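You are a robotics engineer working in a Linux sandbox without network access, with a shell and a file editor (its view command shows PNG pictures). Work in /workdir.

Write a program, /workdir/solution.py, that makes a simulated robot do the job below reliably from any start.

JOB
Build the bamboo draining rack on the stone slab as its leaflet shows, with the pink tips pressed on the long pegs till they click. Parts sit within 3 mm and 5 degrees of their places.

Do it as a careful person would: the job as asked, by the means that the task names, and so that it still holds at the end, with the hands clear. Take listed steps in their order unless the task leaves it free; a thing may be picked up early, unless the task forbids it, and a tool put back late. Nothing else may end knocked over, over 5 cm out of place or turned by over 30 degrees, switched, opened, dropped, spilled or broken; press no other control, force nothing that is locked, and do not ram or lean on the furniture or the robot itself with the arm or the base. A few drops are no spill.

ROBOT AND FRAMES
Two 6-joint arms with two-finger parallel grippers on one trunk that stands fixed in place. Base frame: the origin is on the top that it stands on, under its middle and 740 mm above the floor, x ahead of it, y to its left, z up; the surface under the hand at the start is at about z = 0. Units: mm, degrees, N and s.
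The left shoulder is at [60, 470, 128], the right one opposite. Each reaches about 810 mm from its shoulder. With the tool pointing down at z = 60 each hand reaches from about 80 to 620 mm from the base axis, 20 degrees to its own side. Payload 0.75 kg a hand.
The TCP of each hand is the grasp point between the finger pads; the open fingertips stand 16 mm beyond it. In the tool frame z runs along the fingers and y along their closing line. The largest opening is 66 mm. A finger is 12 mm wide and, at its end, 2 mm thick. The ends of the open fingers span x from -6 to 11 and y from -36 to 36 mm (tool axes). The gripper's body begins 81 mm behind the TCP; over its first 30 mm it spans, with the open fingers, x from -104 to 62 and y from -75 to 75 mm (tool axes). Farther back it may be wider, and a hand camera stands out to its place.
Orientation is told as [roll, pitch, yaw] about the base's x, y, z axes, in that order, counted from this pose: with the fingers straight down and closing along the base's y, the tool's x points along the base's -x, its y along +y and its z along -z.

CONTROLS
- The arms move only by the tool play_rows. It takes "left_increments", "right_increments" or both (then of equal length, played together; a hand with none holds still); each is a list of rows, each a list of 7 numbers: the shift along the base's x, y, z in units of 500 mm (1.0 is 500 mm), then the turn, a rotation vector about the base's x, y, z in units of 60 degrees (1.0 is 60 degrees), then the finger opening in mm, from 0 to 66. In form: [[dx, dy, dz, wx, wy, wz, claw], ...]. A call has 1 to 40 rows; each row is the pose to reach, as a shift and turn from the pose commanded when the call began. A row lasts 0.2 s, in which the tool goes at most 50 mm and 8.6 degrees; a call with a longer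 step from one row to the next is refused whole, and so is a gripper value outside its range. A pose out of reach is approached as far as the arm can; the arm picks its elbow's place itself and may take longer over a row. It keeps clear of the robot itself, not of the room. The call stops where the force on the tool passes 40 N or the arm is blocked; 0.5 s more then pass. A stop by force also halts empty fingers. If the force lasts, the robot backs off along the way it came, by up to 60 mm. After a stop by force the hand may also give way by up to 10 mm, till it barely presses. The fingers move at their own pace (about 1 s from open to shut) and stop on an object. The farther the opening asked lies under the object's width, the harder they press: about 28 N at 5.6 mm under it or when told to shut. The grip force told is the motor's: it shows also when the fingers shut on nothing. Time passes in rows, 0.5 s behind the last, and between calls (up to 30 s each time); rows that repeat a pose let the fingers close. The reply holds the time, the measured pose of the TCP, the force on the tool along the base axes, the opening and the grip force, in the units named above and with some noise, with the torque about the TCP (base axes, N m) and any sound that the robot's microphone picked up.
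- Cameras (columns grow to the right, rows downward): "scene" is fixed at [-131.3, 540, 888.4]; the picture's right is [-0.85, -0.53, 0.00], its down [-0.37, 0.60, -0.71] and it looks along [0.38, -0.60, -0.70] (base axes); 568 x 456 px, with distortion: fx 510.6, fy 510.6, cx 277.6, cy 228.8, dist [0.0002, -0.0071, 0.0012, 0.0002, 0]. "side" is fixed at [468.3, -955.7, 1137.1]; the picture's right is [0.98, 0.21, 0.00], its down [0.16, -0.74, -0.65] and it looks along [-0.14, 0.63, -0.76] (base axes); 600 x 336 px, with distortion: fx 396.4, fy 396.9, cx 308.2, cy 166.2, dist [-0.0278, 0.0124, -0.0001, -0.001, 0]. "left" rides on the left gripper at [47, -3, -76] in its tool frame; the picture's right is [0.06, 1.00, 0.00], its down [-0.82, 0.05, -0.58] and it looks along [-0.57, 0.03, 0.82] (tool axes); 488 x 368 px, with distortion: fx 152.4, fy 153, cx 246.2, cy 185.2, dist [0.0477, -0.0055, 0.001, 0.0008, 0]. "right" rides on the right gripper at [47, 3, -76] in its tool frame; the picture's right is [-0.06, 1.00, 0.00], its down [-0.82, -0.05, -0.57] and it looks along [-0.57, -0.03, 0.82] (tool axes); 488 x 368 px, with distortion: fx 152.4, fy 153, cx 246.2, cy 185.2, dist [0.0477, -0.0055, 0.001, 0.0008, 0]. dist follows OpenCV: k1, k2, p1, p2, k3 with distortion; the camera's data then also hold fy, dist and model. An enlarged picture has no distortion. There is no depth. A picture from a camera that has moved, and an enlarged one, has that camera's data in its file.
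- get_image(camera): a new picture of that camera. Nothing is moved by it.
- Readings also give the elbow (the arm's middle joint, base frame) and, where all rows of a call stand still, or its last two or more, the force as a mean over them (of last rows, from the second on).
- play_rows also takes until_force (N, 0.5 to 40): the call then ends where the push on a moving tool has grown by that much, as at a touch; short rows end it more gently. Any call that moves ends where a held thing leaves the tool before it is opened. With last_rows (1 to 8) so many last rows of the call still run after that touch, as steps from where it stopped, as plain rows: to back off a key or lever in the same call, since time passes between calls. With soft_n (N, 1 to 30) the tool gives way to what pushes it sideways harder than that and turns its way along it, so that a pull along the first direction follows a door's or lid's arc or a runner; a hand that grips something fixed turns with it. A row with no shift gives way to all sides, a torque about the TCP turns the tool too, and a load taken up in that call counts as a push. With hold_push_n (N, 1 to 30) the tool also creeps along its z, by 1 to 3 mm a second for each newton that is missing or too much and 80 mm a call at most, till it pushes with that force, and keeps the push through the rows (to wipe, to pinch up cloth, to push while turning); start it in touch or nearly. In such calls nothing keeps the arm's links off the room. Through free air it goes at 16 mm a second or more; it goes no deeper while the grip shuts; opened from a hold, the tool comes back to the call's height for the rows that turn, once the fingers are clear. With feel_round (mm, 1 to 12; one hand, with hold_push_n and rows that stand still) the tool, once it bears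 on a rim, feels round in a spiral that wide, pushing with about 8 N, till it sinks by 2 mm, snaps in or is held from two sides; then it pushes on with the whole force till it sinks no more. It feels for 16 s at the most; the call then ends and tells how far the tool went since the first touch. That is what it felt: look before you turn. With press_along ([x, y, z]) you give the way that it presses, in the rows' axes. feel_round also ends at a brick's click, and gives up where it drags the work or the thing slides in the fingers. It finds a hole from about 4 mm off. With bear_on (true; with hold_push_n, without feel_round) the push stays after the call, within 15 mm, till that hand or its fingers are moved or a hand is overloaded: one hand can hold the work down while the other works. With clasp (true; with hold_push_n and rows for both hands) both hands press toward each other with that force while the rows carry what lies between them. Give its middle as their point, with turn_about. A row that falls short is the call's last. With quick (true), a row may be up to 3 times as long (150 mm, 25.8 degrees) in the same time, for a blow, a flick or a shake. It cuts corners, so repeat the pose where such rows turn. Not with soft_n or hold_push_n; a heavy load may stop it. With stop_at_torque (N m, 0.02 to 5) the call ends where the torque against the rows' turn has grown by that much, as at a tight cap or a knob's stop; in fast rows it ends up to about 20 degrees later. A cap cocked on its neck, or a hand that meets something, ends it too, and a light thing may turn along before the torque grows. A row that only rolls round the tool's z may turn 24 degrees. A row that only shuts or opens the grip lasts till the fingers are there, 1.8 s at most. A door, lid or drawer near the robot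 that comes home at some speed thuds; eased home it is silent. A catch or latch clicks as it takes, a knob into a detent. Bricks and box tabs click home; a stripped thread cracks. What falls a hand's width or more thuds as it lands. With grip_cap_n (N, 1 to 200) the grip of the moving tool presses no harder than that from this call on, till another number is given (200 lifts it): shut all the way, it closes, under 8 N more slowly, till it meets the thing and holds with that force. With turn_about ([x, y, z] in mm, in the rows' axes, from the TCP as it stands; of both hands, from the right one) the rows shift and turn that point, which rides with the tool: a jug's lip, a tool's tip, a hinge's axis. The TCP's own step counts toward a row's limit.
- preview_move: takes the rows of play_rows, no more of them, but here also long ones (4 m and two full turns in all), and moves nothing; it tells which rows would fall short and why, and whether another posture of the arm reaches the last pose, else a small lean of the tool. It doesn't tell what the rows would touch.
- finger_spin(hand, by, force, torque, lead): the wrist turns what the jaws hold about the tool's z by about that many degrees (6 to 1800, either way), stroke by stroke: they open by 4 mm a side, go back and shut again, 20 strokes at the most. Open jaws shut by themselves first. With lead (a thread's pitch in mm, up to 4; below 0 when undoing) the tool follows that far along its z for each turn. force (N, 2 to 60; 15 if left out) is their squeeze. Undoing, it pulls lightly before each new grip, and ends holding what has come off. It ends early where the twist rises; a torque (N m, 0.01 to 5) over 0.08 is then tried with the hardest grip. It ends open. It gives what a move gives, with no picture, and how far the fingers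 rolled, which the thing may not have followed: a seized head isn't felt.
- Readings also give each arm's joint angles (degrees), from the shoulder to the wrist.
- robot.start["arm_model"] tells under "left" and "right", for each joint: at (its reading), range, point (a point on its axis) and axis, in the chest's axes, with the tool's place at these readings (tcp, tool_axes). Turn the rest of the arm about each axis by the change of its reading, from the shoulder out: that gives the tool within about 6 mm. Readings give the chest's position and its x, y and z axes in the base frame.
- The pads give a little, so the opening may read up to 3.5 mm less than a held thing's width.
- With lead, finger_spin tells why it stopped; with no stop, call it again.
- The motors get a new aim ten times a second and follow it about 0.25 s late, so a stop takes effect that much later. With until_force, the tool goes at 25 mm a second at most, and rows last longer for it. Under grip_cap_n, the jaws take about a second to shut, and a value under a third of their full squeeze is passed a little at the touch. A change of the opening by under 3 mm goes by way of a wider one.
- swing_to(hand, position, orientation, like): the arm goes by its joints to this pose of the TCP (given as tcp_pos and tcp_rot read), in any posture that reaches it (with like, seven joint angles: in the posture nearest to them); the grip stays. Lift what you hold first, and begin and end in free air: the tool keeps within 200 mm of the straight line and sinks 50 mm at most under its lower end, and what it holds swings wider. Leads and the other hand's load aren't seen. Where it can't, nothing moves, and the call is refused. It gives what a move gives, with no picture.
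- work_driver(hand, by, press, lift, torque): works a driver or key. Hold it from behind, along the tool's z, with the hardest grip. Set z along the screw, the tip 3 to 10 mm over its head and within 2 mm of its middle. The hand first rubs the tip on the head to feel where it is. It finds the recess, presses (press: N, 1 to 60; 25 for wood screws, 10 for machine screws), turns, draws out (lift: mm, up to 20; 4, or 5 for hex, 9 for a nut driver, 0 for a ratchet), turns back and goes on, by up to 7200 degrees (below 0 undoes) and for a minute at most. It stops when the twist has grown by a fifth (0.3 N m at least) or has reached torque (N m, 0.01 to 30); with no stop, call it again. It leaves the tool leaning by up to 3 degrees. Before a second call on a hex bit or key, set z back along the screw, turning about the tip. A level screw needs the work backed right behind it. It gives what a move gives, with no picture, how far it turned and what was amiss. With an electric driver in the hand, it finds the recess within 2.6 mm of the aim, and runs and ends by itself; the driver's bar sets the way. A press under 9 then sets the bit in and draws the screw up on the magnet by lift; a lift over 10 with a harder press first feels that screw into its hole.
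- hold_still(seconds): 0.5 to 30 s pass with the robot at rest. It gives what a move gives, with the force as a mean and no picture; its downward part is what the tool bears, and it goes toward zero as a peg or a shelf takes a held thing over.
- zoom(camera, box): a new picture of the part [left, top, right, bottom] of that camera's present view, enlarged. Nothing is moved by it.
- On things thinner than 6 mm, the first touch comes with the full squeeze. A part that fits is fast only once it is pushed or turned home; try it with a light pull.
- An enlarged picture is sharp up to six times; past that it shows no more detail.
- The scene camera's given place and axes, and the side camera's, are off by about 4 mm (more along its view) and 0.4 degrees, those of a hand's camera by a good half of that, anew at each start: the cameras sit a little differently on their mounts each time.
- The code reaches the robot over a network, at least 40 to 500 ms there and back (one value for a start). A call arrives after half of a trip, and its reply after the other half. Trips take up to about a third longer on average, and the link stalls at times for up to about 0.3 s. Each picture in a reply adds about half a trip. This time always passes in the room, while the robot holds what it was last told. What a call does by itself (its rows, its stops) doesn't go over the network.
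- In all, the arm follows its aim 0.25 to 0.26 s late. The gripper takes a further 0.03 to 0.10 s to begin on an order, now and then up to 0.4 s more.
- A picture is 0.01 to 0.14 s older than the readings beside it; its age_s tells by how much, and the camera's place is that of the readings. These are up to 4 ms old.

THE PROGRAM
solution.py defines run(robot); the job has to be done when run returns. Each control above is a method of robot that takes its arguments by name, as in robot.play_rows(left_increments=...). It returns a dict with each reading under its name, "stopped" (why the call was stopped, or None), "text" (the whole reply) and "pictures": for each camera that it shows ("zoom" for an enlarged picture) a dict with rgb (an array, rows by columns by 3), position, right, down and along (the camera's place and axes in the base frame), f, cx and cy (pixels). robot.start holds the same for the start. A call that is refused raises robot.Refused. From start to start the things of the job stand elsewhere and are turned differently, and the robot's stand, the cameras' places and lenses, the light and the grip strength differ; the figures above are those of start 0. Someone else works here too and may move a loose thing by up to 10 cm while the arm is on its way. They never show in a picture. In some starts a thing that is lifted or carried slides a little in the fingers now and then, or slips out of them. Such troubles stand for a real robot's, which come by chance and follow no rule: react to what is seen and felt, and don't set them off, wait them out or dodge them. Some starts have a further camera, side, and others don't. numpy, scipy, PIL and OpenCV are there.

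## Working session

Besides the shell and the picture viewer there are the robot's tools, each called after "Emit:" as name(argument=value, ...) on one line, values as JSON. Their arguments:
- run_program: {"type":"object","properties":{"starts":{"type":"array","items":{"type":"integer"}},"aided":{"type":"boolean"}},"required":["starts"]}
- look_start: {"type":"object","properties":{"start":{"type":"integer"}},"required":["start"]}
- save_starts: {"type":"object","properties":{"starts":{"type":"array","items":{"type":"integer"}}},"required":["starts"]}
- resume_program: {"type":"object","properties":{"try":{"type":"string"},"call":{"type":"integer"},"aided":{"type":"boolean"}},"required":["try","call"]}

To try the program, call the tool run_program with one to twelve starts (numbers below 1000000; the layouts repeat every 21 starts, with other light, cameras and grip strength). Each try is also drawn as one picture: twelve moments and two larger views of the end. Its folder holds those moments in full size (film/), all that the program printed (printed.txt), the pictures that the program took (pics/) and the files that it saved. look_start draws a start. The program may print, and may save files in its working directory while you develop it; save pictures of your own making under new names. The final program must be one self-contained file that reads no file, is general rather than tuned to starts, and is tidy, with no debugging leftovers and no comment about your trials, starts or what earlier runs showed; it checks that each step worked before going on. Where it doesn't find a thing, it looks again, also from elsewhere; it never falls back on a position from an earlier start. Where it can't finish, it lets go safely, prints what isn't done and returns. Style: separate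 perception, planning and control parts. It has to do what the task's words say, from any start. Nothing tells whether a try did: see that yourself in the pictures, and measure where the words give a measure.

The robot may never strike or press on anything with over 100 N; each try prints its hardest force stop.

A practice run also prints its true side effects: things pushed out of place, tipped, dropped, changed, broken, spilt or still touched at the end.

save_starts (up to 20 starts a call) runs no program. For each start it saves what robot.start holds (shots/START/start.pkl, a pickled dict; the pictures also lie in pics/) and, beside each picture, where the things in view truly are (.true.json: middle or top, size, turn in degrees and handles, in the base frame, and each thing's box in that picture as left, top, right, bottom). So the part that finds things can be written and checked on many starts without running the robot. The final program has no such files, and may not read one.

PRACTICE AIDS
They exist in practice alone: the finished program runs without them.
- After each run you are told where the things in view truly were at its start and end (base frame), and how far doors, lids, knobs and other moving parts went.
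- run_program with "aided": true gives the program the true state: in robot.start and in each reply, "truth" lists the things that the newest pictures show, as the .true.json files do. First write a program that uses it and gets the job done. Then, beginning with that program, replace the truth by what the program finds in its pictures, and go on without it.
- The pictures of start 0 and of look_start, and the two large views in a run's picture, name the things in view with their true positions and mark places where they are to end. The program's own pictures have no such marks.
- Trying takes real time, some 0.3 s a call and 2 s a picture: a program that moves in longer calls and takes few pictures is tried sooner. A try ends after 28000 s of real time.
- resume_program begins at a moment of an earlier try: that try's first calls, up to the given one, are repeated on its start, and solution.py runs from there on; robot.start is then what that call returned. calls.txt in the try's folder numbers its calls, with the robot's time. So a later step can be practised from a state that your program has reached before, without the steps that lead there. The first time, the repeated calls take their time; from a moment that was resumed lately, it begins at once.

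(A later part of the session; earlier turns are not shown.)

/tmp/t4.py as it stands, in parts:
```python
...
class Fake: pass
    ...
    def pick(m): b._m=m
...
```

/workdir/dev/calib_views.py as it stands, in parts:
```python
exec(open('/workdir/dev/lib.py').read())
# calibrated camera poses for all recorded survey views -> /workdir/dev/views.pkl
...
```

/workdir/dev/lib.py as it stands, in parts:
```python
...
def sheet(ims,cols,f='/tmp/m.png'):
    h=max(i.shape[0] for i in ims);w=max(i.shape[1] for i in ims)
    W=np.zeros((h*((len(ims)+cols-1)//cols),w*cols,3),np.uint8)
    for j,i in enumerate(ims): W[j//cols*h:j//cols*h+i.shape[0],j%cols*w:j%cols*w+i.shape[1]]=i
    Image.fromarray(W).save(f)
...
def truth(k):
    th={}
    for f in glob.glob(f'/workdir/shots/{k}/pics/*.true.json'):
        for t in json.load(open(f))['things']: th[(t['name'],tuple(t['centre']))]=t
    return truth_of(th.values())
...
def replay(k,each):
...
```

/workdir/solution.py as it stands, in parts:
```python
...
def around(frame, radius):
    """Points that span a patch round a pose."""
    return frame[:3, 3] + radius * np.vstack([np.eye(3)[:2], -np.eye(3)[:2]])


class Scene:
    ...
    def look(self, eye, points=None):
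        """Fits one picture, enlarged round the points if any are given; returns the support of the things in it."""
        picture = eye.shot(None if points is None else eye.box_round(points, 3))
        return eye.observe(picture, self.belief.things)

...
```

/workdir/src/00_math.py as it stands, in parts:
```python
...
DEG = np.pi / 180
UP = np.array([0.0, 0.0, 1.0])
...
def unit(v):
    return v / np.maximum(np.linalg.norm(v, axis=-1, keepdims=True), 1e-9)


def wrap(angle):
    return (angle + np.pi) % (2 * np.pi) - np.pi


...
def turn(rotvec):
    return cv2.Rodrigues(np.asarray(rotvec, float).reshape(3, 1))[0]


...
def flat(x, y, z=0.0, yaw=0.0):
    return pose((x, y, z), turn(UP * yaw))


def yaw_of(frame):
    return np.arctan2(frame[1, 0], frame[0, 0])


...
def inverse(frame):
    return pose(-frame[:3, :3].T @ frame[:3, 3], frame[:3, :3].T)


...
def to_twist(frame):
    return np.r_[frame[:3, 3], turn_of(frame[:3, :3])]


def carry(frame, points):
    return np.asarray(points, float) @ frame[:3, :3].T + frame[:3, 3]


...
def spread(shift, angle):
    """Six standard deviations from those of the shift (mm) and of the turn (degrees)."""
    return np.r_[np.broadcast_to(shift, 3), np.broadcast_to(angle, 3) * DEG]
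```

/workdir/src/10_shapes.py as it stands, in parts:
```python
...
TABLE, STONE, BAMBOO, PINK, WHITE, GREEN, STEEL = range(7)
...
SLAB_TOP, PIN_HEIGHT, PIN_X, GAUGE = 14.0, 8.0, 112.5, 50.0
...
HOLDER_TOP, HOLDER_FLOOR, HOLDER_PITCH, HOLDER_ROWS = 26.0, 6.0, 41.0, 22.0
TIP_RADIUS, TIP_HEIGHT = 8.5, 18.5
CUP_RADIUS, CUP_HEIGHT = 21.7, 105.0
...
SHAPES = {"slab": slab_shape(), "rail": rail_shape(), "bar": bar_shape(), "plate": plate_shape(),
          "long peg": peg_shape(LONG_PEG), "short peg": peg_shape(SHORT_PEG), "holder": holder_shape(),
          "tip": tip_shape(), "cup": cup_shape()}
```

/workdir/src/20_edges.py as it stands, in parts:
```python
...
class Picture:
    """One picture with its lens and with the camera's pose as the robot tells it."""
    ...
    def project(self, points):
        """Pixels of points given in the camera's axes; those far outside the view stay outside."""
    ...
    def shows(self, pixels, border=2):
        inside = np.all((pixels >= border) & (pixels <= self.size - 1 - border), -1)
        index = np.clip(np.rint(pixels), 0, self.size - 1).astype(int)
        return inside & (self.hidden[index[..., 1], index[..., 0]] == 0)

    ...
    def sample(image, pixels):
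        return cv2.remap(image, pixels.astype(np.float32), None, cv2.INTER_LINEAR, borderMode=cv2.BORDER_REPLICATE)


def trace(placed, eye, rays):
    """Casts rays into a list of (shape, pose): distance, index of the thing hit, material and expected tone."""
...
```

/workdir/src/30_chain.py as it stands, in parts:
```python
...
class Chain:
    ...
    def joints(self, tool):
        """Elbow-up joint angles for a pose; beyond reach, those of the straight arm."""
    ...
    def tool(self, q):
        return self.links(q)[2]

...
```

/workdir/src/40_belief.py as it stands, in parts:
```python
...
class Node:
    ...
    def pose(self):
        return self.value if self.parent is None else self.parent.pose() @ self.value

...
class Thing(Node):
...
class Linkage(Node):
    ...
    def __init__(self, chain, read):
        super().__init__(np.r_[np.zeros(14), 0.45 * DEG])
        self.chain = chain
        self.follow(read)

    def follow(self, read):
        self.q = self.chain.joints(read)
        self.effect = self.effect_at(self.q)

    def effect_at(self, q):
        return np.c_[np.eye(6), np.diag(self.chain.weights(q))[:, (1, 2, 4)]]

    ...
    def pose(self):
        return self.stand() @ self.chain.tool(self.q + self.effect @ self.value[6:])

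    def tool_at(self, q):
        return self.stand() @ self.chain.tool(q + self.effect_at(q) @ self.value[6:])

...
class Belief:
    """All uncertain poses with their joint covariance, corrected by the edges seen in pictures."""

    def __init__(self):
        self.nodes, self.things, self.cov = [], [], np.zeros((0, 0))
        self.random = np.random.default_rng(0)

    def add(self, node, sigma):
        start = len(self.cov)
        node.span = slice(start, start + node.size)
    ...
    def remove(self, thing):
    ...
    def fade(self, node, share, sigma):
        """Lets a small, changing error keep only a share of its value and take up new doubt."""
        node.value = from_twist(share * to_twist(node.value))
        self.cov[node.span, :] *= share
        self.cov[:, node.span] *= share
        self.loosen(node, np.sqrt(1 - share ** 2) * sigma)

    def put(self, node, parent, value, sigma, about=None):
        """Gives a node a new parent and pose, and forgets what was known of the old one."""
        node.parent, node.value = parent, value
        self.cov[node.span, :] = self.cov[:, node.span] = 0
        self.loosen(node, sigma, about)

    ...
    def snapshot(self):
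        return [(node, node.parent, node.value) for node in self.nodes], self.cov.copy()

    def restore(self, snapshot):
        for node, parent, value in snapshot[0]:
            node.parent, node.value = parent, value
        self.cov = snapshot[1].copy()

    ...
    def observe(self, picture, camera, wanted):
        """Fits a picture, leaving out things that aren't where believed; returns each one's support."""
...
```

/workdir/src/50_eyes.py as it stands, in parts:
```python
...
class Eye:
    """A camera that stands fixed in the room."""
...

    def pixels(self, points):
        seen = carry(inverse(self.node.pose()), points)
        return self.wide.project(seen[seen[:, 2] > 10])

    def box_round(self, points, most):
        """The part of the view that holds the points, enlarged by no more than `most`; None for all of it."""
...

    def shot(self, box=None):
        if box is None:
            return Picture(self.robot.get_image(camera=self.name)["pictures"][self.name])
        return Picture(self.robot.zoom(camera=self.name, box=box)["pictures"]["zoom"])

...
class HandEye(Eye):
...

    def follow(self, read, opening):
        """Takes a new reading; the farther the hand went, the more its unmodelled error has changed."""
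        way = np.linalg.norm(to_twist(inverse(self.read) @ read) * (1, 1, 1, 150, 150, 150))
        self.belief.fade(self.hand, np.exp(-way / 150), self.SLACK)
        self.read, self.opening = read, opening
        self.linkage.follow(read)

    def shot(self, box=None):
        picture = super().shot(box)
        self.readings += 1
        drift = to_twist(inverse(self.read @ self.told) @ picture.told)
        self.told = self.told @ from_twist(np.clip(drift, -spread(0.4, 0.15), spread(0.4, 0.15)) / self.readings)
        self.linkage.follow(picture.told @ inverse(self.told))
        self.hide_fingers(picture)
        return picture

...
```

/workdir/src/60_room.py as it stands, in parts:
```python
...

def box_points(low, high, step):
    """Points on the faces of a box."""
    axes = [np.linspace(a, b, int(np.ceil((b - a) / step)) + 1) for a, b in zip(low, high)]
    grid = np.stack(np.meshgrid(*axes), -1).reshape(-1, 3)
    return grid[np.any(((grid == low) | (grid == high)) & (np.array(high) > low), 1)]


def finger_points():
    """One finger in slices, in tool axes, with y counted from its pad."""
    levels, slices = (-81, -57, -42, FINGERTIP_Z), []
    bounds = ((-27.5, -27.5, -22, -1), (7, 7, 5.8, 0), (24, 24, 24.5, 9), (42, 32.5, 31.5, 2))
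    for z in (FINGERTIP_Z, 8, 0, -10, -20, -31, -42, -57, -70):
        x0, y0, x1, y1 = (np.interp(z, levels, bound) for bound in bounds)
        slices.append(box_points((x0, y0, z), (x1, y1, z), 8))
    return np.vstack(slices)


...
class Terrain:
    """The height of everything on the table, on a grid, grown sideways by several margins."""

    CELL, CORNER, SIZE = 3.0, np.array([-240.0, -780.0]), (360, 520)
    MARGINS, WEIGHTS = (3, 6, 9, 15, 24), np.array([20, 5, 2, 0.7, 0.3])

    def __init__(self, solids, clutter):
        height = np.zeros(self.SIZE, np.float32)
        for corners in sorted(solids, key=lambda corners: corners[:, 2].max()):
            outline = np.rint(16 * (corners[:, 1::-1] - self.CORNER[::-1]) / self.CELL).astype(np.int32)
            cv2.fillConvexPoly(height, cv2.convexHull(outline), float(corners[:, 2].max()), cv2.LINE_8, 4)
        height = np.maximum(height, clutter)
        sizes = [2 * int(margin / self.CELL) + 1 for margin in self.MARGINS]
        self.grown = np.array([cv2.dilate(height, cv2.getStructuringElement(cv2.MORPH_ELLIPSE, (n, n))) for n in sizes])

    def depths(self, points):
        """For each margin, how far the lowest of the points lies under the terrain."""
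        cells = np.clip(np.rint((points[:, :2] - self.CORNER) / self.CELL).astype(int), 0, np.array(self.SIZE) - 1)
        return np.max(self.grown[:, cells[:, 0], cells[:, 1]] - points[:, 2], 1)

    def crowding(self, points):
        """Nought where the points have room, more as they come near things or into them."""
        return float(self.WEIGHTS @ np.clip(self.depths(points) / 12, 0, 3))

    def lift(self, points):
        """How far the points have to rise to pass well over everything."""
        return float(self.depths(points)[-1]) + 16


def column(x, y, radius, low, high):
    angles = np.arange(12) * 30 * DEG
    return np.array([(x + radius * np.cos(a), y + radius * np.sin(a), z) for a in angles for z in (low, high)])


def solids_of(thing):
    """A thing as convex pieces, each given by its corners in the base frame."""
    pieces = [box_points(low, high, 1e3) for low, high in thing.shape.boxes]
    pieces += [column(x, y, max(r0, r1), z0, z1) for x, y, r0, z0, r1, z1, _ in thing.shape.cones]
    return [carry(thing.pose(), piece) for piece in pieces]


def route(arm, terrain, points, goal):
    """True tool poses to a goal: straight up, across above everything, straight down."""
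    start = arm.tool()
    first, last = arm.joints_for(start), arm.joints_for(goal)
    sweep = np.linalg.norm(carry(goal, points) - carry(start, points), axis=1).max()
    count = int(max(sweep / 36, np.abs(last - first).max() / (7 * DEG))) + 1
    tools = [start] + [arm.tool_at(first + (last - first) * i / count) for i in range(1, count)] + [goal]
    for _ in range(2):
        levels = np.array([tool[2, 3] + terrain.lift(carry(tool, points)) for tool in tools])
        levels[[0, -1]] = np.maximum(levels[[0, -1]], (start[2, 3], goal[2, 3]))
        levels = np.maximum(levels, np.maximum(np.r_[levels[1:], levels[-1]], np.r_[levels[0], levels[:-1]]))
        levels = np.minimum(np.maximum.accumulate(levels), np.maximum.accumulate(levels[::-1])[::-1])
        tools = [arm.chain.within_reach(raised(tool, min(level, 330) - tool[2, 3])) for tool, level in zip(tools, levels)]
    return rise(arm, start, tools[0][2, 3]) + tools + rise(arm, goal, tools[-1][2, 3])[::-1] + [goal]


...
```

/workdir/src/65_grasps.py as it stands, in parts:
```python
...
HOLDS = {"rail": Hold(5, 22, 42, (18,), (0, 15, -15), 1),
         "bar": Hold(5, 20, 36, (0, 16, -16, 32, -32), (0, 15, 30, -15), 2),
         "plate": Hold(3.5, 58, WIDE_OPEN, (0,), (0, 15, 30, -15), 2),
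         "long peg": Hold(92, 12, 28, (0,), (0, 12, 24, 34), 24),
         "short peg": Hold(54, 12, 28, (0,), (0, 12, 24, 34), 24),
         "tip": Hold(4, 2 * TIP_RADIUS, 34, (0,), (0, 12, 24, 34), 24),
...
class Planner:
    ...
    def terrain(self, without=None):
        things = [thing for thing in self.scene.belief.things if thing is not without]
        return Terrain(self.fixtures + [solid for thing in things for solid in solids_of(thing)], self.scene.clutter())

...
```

View /tmp/m.png

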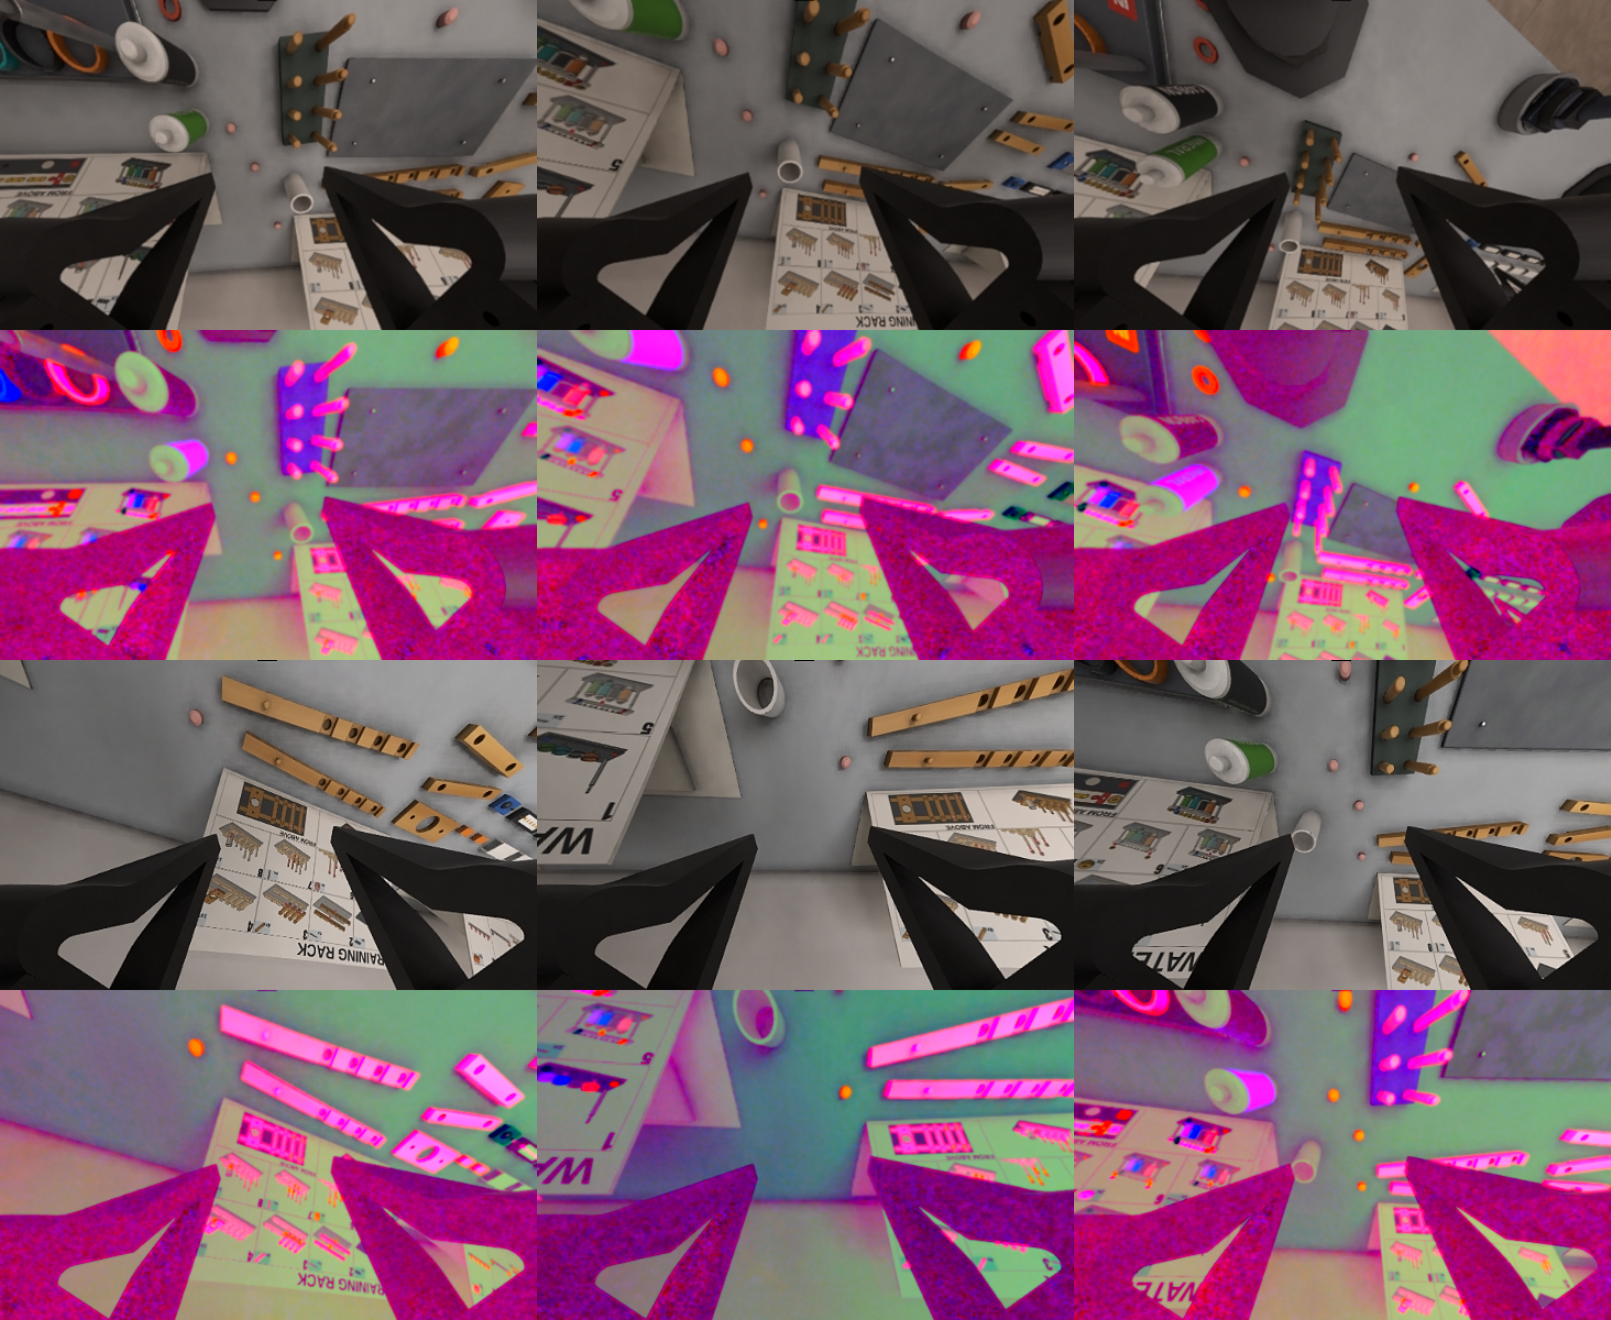

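```bash
cd /workdir; cat > src/55_find.py <<'E'

# ======================================================================== perception: finding things

CELL, CORNER, CELLS = 3.0, np.array([-240.0, -780.0]), (360, 522)
GRID = np.moveaxis(np.mgrid[:CELLS[0], :CELLS[1]], 0, -1) * CELL + CORNER


def cells_of(points):
    index = np.clip(np.rint((points[..., :2] - CORNER) / CELL).astype(int), 0, np.array(CELLS) - 1)
    return index[..., 0], index[..., 1]


def ramp(value, start, end):
    return np.clip((value - start) / (end - start), 0, 1)


def disc(radius):
    return cv2.getStructuringElement(cv2.MORPH_ELLIPSE, (2 * int(radius) + 1,) * 2)


def box_points(low, high, step):
    """Points on the faces of a box."""
    axes = [np.linspace(a, b, int(np.ceil((b - a) / step)) + 1) for a, b in zip(low, high)]
    grid = np.stack(np.meshgrid(*axes), -1).reshape(-1, 3)
    return grid[np.any(((grid == low) | (grid == high)) & (np.array(high) > low), 1)]


def column(x, y, radius, low, high):
    angles = np.arange(12) * 30 * DEG
    return np.array([(x + radius * np.cos(a), y + radius * np.sin(a), z) for a in angles for z in (low, high)])


def solids_of(thing):
    """A thing as convex pieces, each given by its corners in the base frame."""
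    pieces = [box_points(low, high, 1e3) for low, high in thing.shape.boxes]
    pieces += [column(x, y, max(r0, r1), z0, z1) for x, y, r0, z0, r1, z1, _ in thing.shape.cones]
    return [carry(thing.pose(), piece) for piece in pieces]


class View:
    """A picture kept with its eye, and sorted into materials by its hues against the table's."""

    def __init__(self, eye, picture):
        self.eye, self.picture, self.stance = eye, picture, eye.stance()
        spots = np.mgrid[0:560:8, -480:480:8, 0:1].reshape(3, -1).T
        pixels, shown = self.pixels(spots)
        pixels = np.rint(pixels[shown]).astype(int)
        tones = picture.tones[pixels[:, 1], pixels[:, 0]] if shown.sum() > 60 else picture.tones[picture.hidden == 0]
        tones = tones[tones[:, 0] > np.percentile(tones[:, 0], 70) - 0.3]
        table = np.median(tones[np.abs(tones[:, 1] - np.percentile(tones[:, 1], 30)) < 0.03], 0)
        level, warm, green = np.moveaxis(picture.tones - table, -1, 0)
        plain = ramp(np.abs(green), 0.07, 0.04)
        self.level = np.where(warm < 0.25, level, np.nan)
        self.materials = {
            TABLE: ramp(np.abs(warm), 0.065, 0.045) * plain * ramp(level, -0.4, -0.3),
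            STONE: ramp(np.abs(warm), 0.12, 0.07) * plain * ramp(level, -0.6, -0.45),
            BAMBOO: ramp(warm, 0.25, 0.45) * ramp(warm, 1.25, 1.1) * ramp(green, -0.03, 0.02) * ramp(green, 0.35, 0.25),
            PINK: ramp(warm, 0.08, 0.18) * ramp(warm, 0.75, 0.6) * ramp(green + 0.15 * warm, -0.005, -0.04) * ramp(level, -0.5, -0.35),
            WHITE: ramp(warm, 0.035, 0.075) * ramp(warm, 0.35, 0.25) * plain * ramp(level, -0.6, -0.45),
            GREEN: ramp(level, -0.12, -0.24) * ramp(green - 0.15 * warm, 0.02, 0.06) * ramp(np.abs(warm), 0.3, 0.15)}

    def camera(self):
        return self.eye.camera_at(self.stance)

    def pixels(self, points):
        seen = carry(inverse(self.camera()), points)
        pixels = self.picture.project(seen)
        return pixels, self.picture.shows(pixels) & (seen[..., 2] > 10)

    def layer(self, image, height):
        """An image laid on a level plane over the grid; NaN where it shows that plane badly or not at all."""
        points = np.dstack([GRID, np.full(CELLS, height)])
        pixels, shown = self.pixels(points)
        sight = self.camera()[:3, 3] - points
        distance = np.linalg.norm(sight, axis=-1)
        shown &= (sight[..., 2] > 0.45 * distance) & (distance < 4.2 * self.picture.focal[0])
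        return np.where(shown, Picture.sample(image.astype(np.float32), pixels), np.nan)

    def agreement(self, things, thing):
        """The share of a thing's pixels that have its material, and how like its expected shading they are."""
        camera, picture = self.camera(), self.picture
        corners = self.pixels(carry(thing.pose(), box_points(thing.shape.low, thing.shape.high, 40)))[0]
        low, high = np.clip(corners.min(0), 0, picture.size - 1), np.clip(corners.max(0), 0, picture.size - 1)
        step = max(1, np.sqrt(np.prod(high - low) / 5000))
        pixels = np.rint(np.mgrid[low[0]:high[0] + 0.1:step, low[1]:high[1] + 0.1:step].reshape(2, -1).T).astype(int)
        rays = picture.rays(pixels) @ camera[:3, :3].T
        _, owner, _, tones = trace([(other.shape, other.pose()) for other in things], camera[:3, 3], rays)
        own = (owner == things.index(thing)) & picture.shows(pixels)
        if own.sum() < 12:
            return None
        x, y = pixels[own].T
        expected, actual = (level - level.mean() for level in (tones[own, 0], picture.tones[y, x, 0]))
        return self.materials[thing.shape.material][y, x].mean(), float(unit(expected) @ unit(actual))


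def known_mean(values, axis, default):
    """The mean of the values that aren't NaN, and their share."""
    known = np.isfinite(values)
    count = known.sum(axis)
    return np.where(count > 0, np.where(known, values, 0).sum(axis) / np.maximum(count, 1), default), known.mean(axis)


def fused(views, pick, height):
    return known_mean(np.array([view.layer(pick(view), height) for view in views]), 0, np.nan)[0]


def peaks(scores, spots, least, apart, most=8):
    """Indices of the best scores, no two of whose spots lie close together."""
    found = []
    for index in np.argsort(-scores)[:2000]:
        if scores[index] < least or len(found) == most:
            break
        if all(np.linalg.norm(spots[index] - spots[other]) > apart for other in found):
            found.append(index)
    return found


def patch(xs, ys):
    return np.array([(x, y) for x in xs for y in ys], float)


def sweep(layer, spots, groups, step):
    """For each yaw in steps of degrees, the layer's values at each group of points laid on each spot."""
    flat_layer, origin = np.pad(layer, 60, constant_values=np.nan).astype(np.float32), np.array(cells_of(spots)).T + 60
    for yaw in np.arange(0, 180, step) * DEG:
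        offsets = [np.rint(group @ turn(UP * yaw)[:2, :2].T / CELL).astype(int) @ (flat_layer.shape[1], 1) for group in groups]
        yield yaw, [flat_layer.ravel()[(origin @ (flat_layer.shape[1], 1))[:, None] + offset] for offset in offsets]


def best_poses(results, spots, least, apart):
    yaws, scores = (np.array(values) for values in zip(*results))
    return [flat(*spots[i], 0, yaws[scores[:, i].argmax()]) for i in peaks(scores.max(0), spots, least, apart)]


def find_blocks(views, region, material, length, width, height, hole=0.0):
    """Likely poses of a block of one material."""
    def shade(view):
        return np.where(view.materials[BAMBOO] > 0.3, np.nan, view.materials[GREEN]) if material == GREEN else view.materials[material]

    layer = fused(views, shade, 0.7 * height)
    near = cv2.dilate((layer > 0.6).astype(np.uint8), disc(hole / CELL + 2 * (hole > 0))) > 0
    spots = GRID[::2, ::2][(near & region)[::2, ::2]]
    if not len(spots):
        return []
    along, across = np.linspace(-1, 1, 13) * (length / 2 - 7), np.linspace(-1, 1, 2 + 2 * (width > 30)) * max(width / 2 - 7, 2)
    inner, gap = patch(along, across), 6 + 0.35 * height
    groups = [inner[np.linalg.norm(inner, axis=1) >= hole + 3 * (hole > 0)]]
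    groups += [patch(side * (length / 2 + gap + np.array([0, 4])), across) for side in (-1, 1)]
    groups += [patch(along, [side * (width / 2 + gap)]) for side in (-1, 1)] + [patch((-7, 7), (-7, 7))]
    results = []
    for yaw, values in sweep(layer, spots, groups, 3 if length > 200 else 5):
        inside, seen = known_mean(values[0], 1, 0)
        outside = [known_mean(group, 1, 0.5)[0] for group in values[1:]]
        spill = 0.35 * (outside[0] + outside[1]) + 0.25 * (outside[2] + outside[3]) + 0.4 * outside[4] * (hole > 0)
        results.append((yaw, inside - spill - 0.8 * np.maximum((0.6 if material == GREEN else 0.95) - seen, 0)))
    return best_poses(results, spots, 0.55, 22)


def find_slabs(views, region):
    """Likely poses of a rectangle that is darker than the table all round."""
    layer = cv2.blur(fused(views, lambda view: view.level, SLAB_TOP), (2, 2))
    stony = cv2.blur(np.nan_to_num(fused(views, lambda view: view.materials[STONE], SLAB_TOP), nan=0.7), (41, 41))
    spots = GRID[::3, ::3][((stony > 0.45) & region & np.isfinite(layer))[::3, ::3]]
    if not len(spots):
        return []
    groups = [group for side in (-1, 1) for gap in (-9, 14)
              for group in (patch(np.linspace(-140, 140, 7), [side * (80 + gap)]), patch([side * (160 + gap)], np.linspace(-60, 60, 4)))]
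    results = []
    for yaw, values in sweep(layer, spots, groups, 5):
        steps = [values[i + 2] - values[i] for i in (0, 1, 4, 5)]
        sides = np.array([np.nan_to_num(np.where(step > 0.42, 0, np.clip(step / 0.1, -1, 1)), nan=0.3).mean(1) for step in steps])
        results.append((yaw, 0.6 * sides.mean(0) + 0.4 * sides.min(0)))
    return best_poses(results, spots, 0.4, 40)[:3]


def smoothed(layer, radius):
    kernel = disc(radius / CELL).astype(np.float32)
    return cv2.filter2D(np.nan_to_num(layer).astype(np.float32), -1, kernel / kernel.sum())


def find_tips(views, region):
    layer = fused(views, lambda view: view.materials[PINK], TIP_HEIGHT / 2)
    scores = (1.4 * smoothed(layer, 7) - 1.5 * smoothed(layer, 27))[region]
    return [flat(*GRID[region][i]) for i in peaks(scores, GRID[region], 0.45, 15)]


def find_cups(views, region):
    layers = [fused(views, lambda view: view.materials[WHITE], height) for height in (15, 55, 100)]
    inner = np.array([smoothed(layer, CUP_RADIUS - 2) for layer in layers])
    outer = np.array([smoothed(layer, 2.5 * CUP_RADIUS) for layer in layers])
    scores = (0.5 * (inner.min(0) + inner.mean(0)) - 0.8 * outer.mean(0))[region]
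    return [flat(*GRID[region][i]) for i in peaks(scores, GRID[region], 0.15, 25, 6)]


def find(kind, views, region):
    """Likely poses, best first, of a kind of thing that stands on the table within a region of the grid."""
    if kind in ("slab", "tip", "cup"):
        return {"slab": find_slabs, "tip": find_tips, "cup": find_cups}[kind](views, region)
    shape = SHAPES[kind]
    length, width, _ = shape.high - shape.low
    return find_blocks(views, region, shape.material, length, width, shape.boxes[:, 1, 2].max(), 22.4 * (kind == "plate"))


def carve(views, things):
    """The height of what is neither table nor a known thing: space that no view sees through."""
    levels = np.r_[8:100:12, 110:290:20]
    points = np.stack(np.broadcast_arrays(*np.moveaxis(GRID[1::3, 1::3, None], -1, 0), levels), -1).reshape(-1, len(levels), 3)
    free, blocked = np.zeros(points.shape[:2], bool), np.zeros(points.shape[:2], bool)
    solids = [solid for thing in things for solid in solids_of(thing)]
    for view in views:
        eye, known = view.camera()[:3, 3], np.zeros(view.picture.hidden.shape, np.float32)
        for solid in sorted(solids, key=lambda corners: np.linalg.norm(corners - eye, axis=1).max()):
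            if carry(inverse(view.camera()), solid)[:, 2].min() > 10:
                outline = cv2.convexHull(np.rint(np.clip(view.pixels(solid)[0], -3000, 3000)).astype(np.int32))
                cv2.fillConvexPoly(known, outline, float(np.linalg.norm(solid - eye, axis=1).max() + 20))
        known = cv2.dilate(known, disc(4))
        bare = cv2.medianBlur((view.materials[TABLE] > 0.5).astype(np.uint8), 3)
        bare = cv2.erode(np.maximum(bare, known > 0), disc(1)) & cv2.morphologyEx(np.maximum(bare, known > 0), cv2.MORPH_OPEN, disc(4))
        pixels, shown = view.pixels(points)
        x, y = np.moveaxis(np.clip(np.rint(pixels), 0, view.picture.size - 1).astype(int), -1, 0)
        hidden = (known[y, x] > 0) & (np.linalg.norm(points - eye, axis=-1) > known[y, x])
        free |= shown & (bare[y, x] > 0) & ~hidden
        blocked |= shown & (bare[y, x] == 0)
    standing = np.logical_and.accumulate(blocked & ~free, axis=1).sum(1)
    heights = np.r_[0, levels + np.gradient(levels) / 2][standing].reshape(CELLS[0] // 3, -1)
    return np.kron(heights, np.ones((3, 3))).astype(np.float32)
E
python3 - <<'E'
p='/workdir/src/60_room.py'; s=open(p).read()
a=s.index("def box_points"); b=s.index("def finger_points"); s=s[:a]+s[b:]
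a=s.index("def column("); b=s.index("def route("); s=s[:a]+s[b:]
s=s.replace('''    CELL, CORNER, SIZE = 3.0, np.array([-240.0, -780.0]), (360, 520)
''','').replace("self.SIZE","CELLS").replace("self.CORNER","CORNER").replace("self.CELL","CELL")
a=s.index("        sizes = [2 *"); b=s.index("    def depths")
s=s[:a]+"        self.grown = np.array([cv2.dilate(height, disc(margin / CELL)) for margin in self.MARGINS])\n\n"+s[b:]
a=s.index("        cells = np.clip"); b=s.index("    def crowding")
s=s[:a]+"        rows, columns = cells_of(points)\n        return np.max(self.grown[:, rows, columns] - points[:, 2], 1)\n\n"+s[b:]
open(p,'w').write(s)
p='/workdir/src/50_eyes.py'; s=open(p).read()
s=s.replace('''    def pixels(self, points):''','''    def stance(self):
        """What it takes, besides the calibration, to tell later where the camera is now."""
        return None

    def camera_at(self, stance):
        return self.node.pose()

    def observe_at(self, stance, picture, things):
        return self.observe(picture, things)

    def pixels(self, points):''',1)
s=s.replace('''    def follow(self, read, opening):''','''    def stance(self):
        return self.linkage.q

    def camera_at(self, stance):
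        return self.linkage.tool_at(stance) @ self.hand.value @ self.node.value

    def observe_at(self, stance, picture, things):
        """Fits a picture that was taken with the arm elsewhere."""
        now = self.stance()
        self.stand_at(stance)
        support = self.observe(picture, things)
        self.stand_at(now)
        return support

    def stand_at(self, q):
        """The farther the hand went, the more its unmodelled error has changed."""
        way = to_twist(inverse(self.linkage.chain.tool(self.linkage.q)) @ self.linkage.chain.tool(q))
        self.belief.fade(self.hand, np.exp(-np.linalg.norm(way * (1, 1, 1, 150, 150, 150)) / 150), self.SLACK)
        self.linkage.stand_at(q)

    def follow(self, read, opening):''',1)
a=s.index('        """Takes a new reading; the farther'); b=s.index("    def shot(self, box=None):\n        picture = super()")
s=s[:a]+'''        self.read, self.opening = read, opening
        self.stand_at(self.linkage.chain.joints(read))

'''+s[b:]
s=s.replace("self.linkage.follow(picture.told @ inverse(self.told))","self.linkage.stand_at(self.linkage.chain.joints(picture.told @ inverse(self.told)))")
open(p,'w').write(s)
p='/workdir/src/40_belief.py'; s=open(p).read()
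s=s.replace('''        self.follow(read)

    def follow(self, read):
        self.q = self.chain.joints(read)
        self.effect = self.effect_at(self.q)
''','''        self.stand_at(chain.joints(read))

    def stand_at(self, q):
        self.q, self.effect = q, self.effect_at(q)
''')
open(p,'w').write(s)
E
cat > src/57_scene.py <<'E'

# ======================================================================== perception: the scene

COUNTS = {"slab": 1, "rail": 2, "plate": 1, "bar": 4, "holder": 1, "cup": 1, "tip": 4}
LARGE, SMALL = ("slab", "rail", "plate", "bar", "holder"), ("cup", "tip")
WORKTOP = np.all((GRID > (-50, -640)) & (GRID < (740, 560)), -1)


def around(frame, radius):
    """Points that span a patch round a pose."""
    return frame[:3, 3] + radius * np.vstack([np.eye(3)[:2], -np.eye(3)[:2]])


def sliding(kind, shift, angle):
    """The doubt of a thing that may have slid and turned on the table."""
    return spread((shift, shift, 0.01), (0.01, 0.01, 0.01 if HOLDS.get(kind, HOLDS["bar"]).symmetry > 2 else angle))


class Scene:
    """What is known of the table, and the ways to learn more."""

    def __init__(self, belief):
        self.belief, self.clutter = belief, np.zeros(CELLS, np.float32)

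    def of_kind(self, kind):
        return [thing for thing in self.belief.things if thing.kind == kind]

    def loose(self, kind):
        return [thing for thing in self.of_kind(kind) if not thing.built]

    def family(self, root):
        """A thing with all that stands on it."""
        return [root] + [member for thing in self.belief.things if thing.parent is root for member in self.family(thing)]

    def missing(self, kinds):
        return [kind for kind in kinds if len(self.of_kind(kind)) < COUNTS[kind]]

    def look(self, eye, points=None):
        """Fits one picture, enlarged round the points if any are given; returns the support of the things in it."""
        picture = eye.shot(None if points is None else eye.box_round(points, 3))
        return eye.observe(picture, self.belief.things)

    def view(self, eye, picture=None):
        """Fits a whole picture and keeps it for finding things."""
        picture = picture or eye.shot()
        eye.observe(picture, self.belief.things)
        return View(eye, picture)

    def create(self, kind):
        """A new thing, not yet placed; a holder comes with its pegs."""
        thing = self.belief.add(Thing(kind, np.eye(4)), np.zeros(6))
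        if kind == "holder":
            for peg, y in (("long peg", HOLDER_ROWS), ("short peg", -HOLDER_ROWS)):
                for x in (np.arange(4) - 1.5) * HOLDER_PITCH:
                    self.belief.add(Thing(peg, flat(x, y, HOLDER_FLOOR), thing), spread((0.7, 0.7, 0.1), (0.8, 0.8, 0.01)))
        return thing

    def taken(self, frame, root):
        """Whether another thing stands where this one is proposed."""
        for other in self.belief.things:
            if other.parent is None and other is not root:
                inside = carry(inverse(other.pose()), frame[:3, 3])[:2]
                if np.all(np.abs(inside) < other.shape.high[:2] + 4) and (other.kind != "slab" or root.kind == "holder"):
                    return True
        return False

    def merit(self, root, frame, views):
        """Puts a thing at a pose and fits it to the views that show it best; returns how well they bear it out."""
        self.belief.put(root, None, frame, sliding(root.kind, 7, 3))
        family, marks = self.family(root), []

        def showing(view):
            pixels, shown = view.pixels(carry(frame, box_points(root.shape.low, root.shape.high, 25)))
            return shown.mean() ** 4 * view.picture.focal[0] / np.linalg.norm(view.camera()[:3, 3] - frame[:3, 3])

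        for view in sorted(views, key=showing, reverse=True)[:3]:
            support = view.eye.observe_at(view.stance, view.picture, family)
            matches = {thing: view.agreement(self.belief.things, thing) for thing in support}
            if matches.get(root):
                values = [support[thing] * min(1, match[0] / 0.8) for thing, match in matches.items() if match]
                marks.append(((support[root] * min(1, matches[root][0] / 0.8) + np.mean(values)) / 2, matches[root][1]))
        return np.mean(marks, 0) if marks else np.zeros(2)

    def locate(self, root, frames, views):
        """Tries likely poses for a thing, either way round if that matters; True once one is borne out."""
        before = self.belief.snapshot()
        while frames:
            frame, trials = frames.pop(0), []
            if self.taken(frame, root):
                continue
            for spin in (0, np.pi) if root.kind in ("rail", "holder") else (0,):
                merit, shading = self.merit(root, frame @ flat(0, 0, 0, spin), views)
                trials.append((merit + 0.5 * shading * (root.kind == "rail"), merit, self.belief.snapshot()))
                self.belief.restore(before)
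            _, merit, state = max(trials, key=lambda trial: trial[0])
            if merit > 0.6:
                self.belief.restore(state)
                return True
        return False

    def discover(self, kinds, views):
        """Adds the things of these kinds that the views show and that aren't known yet."""
        for kind in self.missing(kinds):
            frames = find(kind, views, WORKTOP)
            while frames and self.missing([kind]):
                thing = self.create(kind)
                if not self.locate(thing, frames, views):
                    for member in self.family(thing):
                        self.belief.remove(member)
E
sed -i 's/self.scene.clutter())/self.scene.clutter)/' src/65_grasps.py
cat > dev/det.py <<'E'
exec(open('/workdir/dev/lib.py').read())
VERB='-v' in sys.argv
_m=Scene.merit
def merit(self,root,frame,views):
    r=_m(self,root,frame,views)
    if VERB: print('   ',len(Vs),root.kind,frame[:2,3],int(yaw_of(frame)/DEG),r)
    M.append((root.kind,frame[:2,3].copy(),r[0],r[1])); return r
Scene.merit=merit
ims=[]
for k in [int(a) for a in sys.argv[1:] if a[0]!='-']:
    Vs=[]; st={}; M=[]; t0=time.time()
    def each(B,arm,pic):
        sc=st.setdefault('s',Scene(B)); v=sc.view(arm.eye,pic); Vs.append(v); sc.discover(LARGE,[v])
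    B,arms,cal=replay(k,each); sc=st['s']; t1=time.time(); miss1=sc.missing(LARGE)
    sc.discover(LARGE+SMALL,Vs); t2=time.time()
    eyes=[Eye(arms['right'].robot,B,n) for n in ('scene','side') if n in arms['right'].robot.start['pictures']]
    fixed=[sc.view(e,e.wide) for e in eyes]
    H=carve(Vs+fixed,B.things); t3=time.time()
    errs=[]
    for kind,F in truth(k):
        c=sc.of_kind(kind)
        if not c: errs.append((kind,999,0)); continue
        t=min(c,key=lambda t:np.linalg.norm(t.pose()[:2,3]-F[:2,3])); dy=wrap(yaw_of(t.pose())-yaw_of(F))
        if kind in('slab','bar','plate'): dy=wrap(2*dy)/2
        errs.append((kind,np.linalg.norm(t.pose()[:2,3]-F[:2,3]),0 if 'peg' in kind else abs(dy)/DEG))
    acc=lambda kind,p:any(np.linalg.norm(t.pose()[:2,3]-p)<25 for t in sc.of_kind(kind))
    fals={}
    for kind,p,m,_ in M:
        if not acc(kind,p): fals[kind]=max(fals.get(kind,0),round(m,2))
    good={kind:round(min(max(m for k2,p,m,_ in M if k2==kind and np.linalg.norm(t.pose()[:2,3]-p)<25) for t in sc.of_kind(kind)),2) for kind in SMALL if sc.of_kind(kind)}
    print(k,'late',miss1,'missing',sc.missing(COUNTS),'err %.1f %.1f'%(max(e[1] for e in errs),max(e[2] for e in errs)),[e[0] for e in errs if e[1]>12 or e[2]>5],'false',{a:float(b) for a,b in fals.items()},'good',[float(g) for g in good.values()],f'{t1-t0:.0f}+{t2-t1:.0f}+{t3-t2:.0f}s',flush=True)
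    rgb=np.dstack([fused(Vs,lambda v:v.picture.rgb[...,c],10) for c in range(3)]); im=np.nan_to_num(rgb).astype(np.uint8).copy()
    h=cv2.applyColorMap(np.clip(H,0,255).astype(np.uint8),cv2.COLORMAP_JET)[...,::-1]; im[H>0]=(0.4*im+0.6*h)[H>0]
    for t in B.things:
        for s in solids_of(t): cv2.polylines(im,[cv2.convexHull(np.rint((s[:,1::-1]-CORNER[::-1])/CELL).astype(np.int32))],True,(255,255,255) if t.kind!='tip' else (255,0,255),1)
    im=im[50:340,30:440][::-1,::-1].copy(); cv2.putText(im,str(k),(5,20),0,.7,(255,255,0)); ims.append(im)
sheet(ims,4 if len(ims)>6 else 3 if len(ims)>2 else 2,'/tmp/m.png' if '-b' not in sys.argv else '/tmp/m2.png')
E
python3 dev/det.py -v 17 | cut -c1-200
```

```text
    1 bar [ 378. -126.] 95 [0.7  0.38]
    1 bar [366.  18.] 110 [0.63 0.7 ]
    1 bar [378. -48.] 85 [ 0.12 -0.12]
    1 holder [ 246. -402.] 5 [0.86 0.26]
    1 holder [ 246. -402.] -175 [0.5  0.11]
    2 rail [ 486. -144.] 99 [0.29 0.29]
    2 rail [ 486. -144.] -81 [0.68 0.72]
    2 rail [ 426. -180.] 99 [0.23 0.15]
    2 rail [ 426. -180.] -81 [0.6  0.74]
    2 rail [402.   0.] 102 [0.46 0.48]
    2 rail [402.   0.] -78 [0.19 0.28]
    2 rail [ 432. -210.] 93 [0.26 0.3 ]
    2 rail [ 432. -210.] -87 [0.62 0.66]
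    2 plate [534. -72.] 20 [ 0.09 -0.01]
    2 plate [534. -36.] 10 [ 0.09 -0.25]
    2 bar [396.  78.] 110 [0.68 0.66]
    2 bar [564. -66.] 65 [ 0.07 -0.09]
    3 bar [168.  -6.] 75 [0.87 0.82]
    4 plate [570. -72.] 175 [ 0.14 -0.13]
    5 plate [570. -72.] 175 [ 0.11 -0.12]
    6 plate [516. 114.] 175 [0.78 0.65]
    13 cup [ 429. -393.] 0 [0.29 0.3 ]
    13 cup [ 738. -639.] 0 [ 0.   -0.07]
    13 cup [ 546. -360.] 0 [0.14 0.06]
    13 cup [483. 528.] 0 [ 0.11 -0.02]
    13 cup [ 570. -369.] 0 [0.16 0.05]
    13 cup [ 597. -366.] 0 [0.16 0.05]
    13 tip [666. 510.] 0 [ 0.13 -0.34]
    13 tip [ 306. -522.] 0 [0.4  0.26]
    13 tip [ 543. -423.] 0 [0.9  0.93]
    13 tip [ 381. -477.] 0 [0.32 0.09]
    13 tip [681. 459.] 0 [0.07 0.01]Traceback (most recent call last):
  File "/workdir/dev/det.py", line 30, in <module>
    good={kind:round(min(max(m for k2,p,m,_ in M if k2==kind and np.linalg.norm(t.pose()[:2,3]-p)<25) for t in sc.of_kind(kind)),2) for kind in SMALL if sc.of_kind(kind)}
                     ~~~^^^^^^^^^^^^^^^^^^^^^^^^^^^^^^^^^^^^^^^^^^^^^^^^^^^^^^^^^^^^^^^^^^^^^^^^^^^^^^^^^^^^^^^^^^^^^^^^^^^^^^^^
  File "/workdir/dev/det.py", line 30, in <genexpr>
    good={kind:round(min(max(m for k2,p,m,_ in M if k2==kind and np.linalg.norm(t.pose()[:2,3]-p)<25) for t in sc.of_kind(kind)),2) for kind in SMALL if sc.of_kind(kind)}
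                         ~~~^^^^^^^^^^^^^^^^^^^^^^^^^^^^^^^^^^^^^^^^^^^^^^^^^^^^^^^^^^^^^^^^^^^^^^^^^
ValueError: max() iterable argument is empty
```

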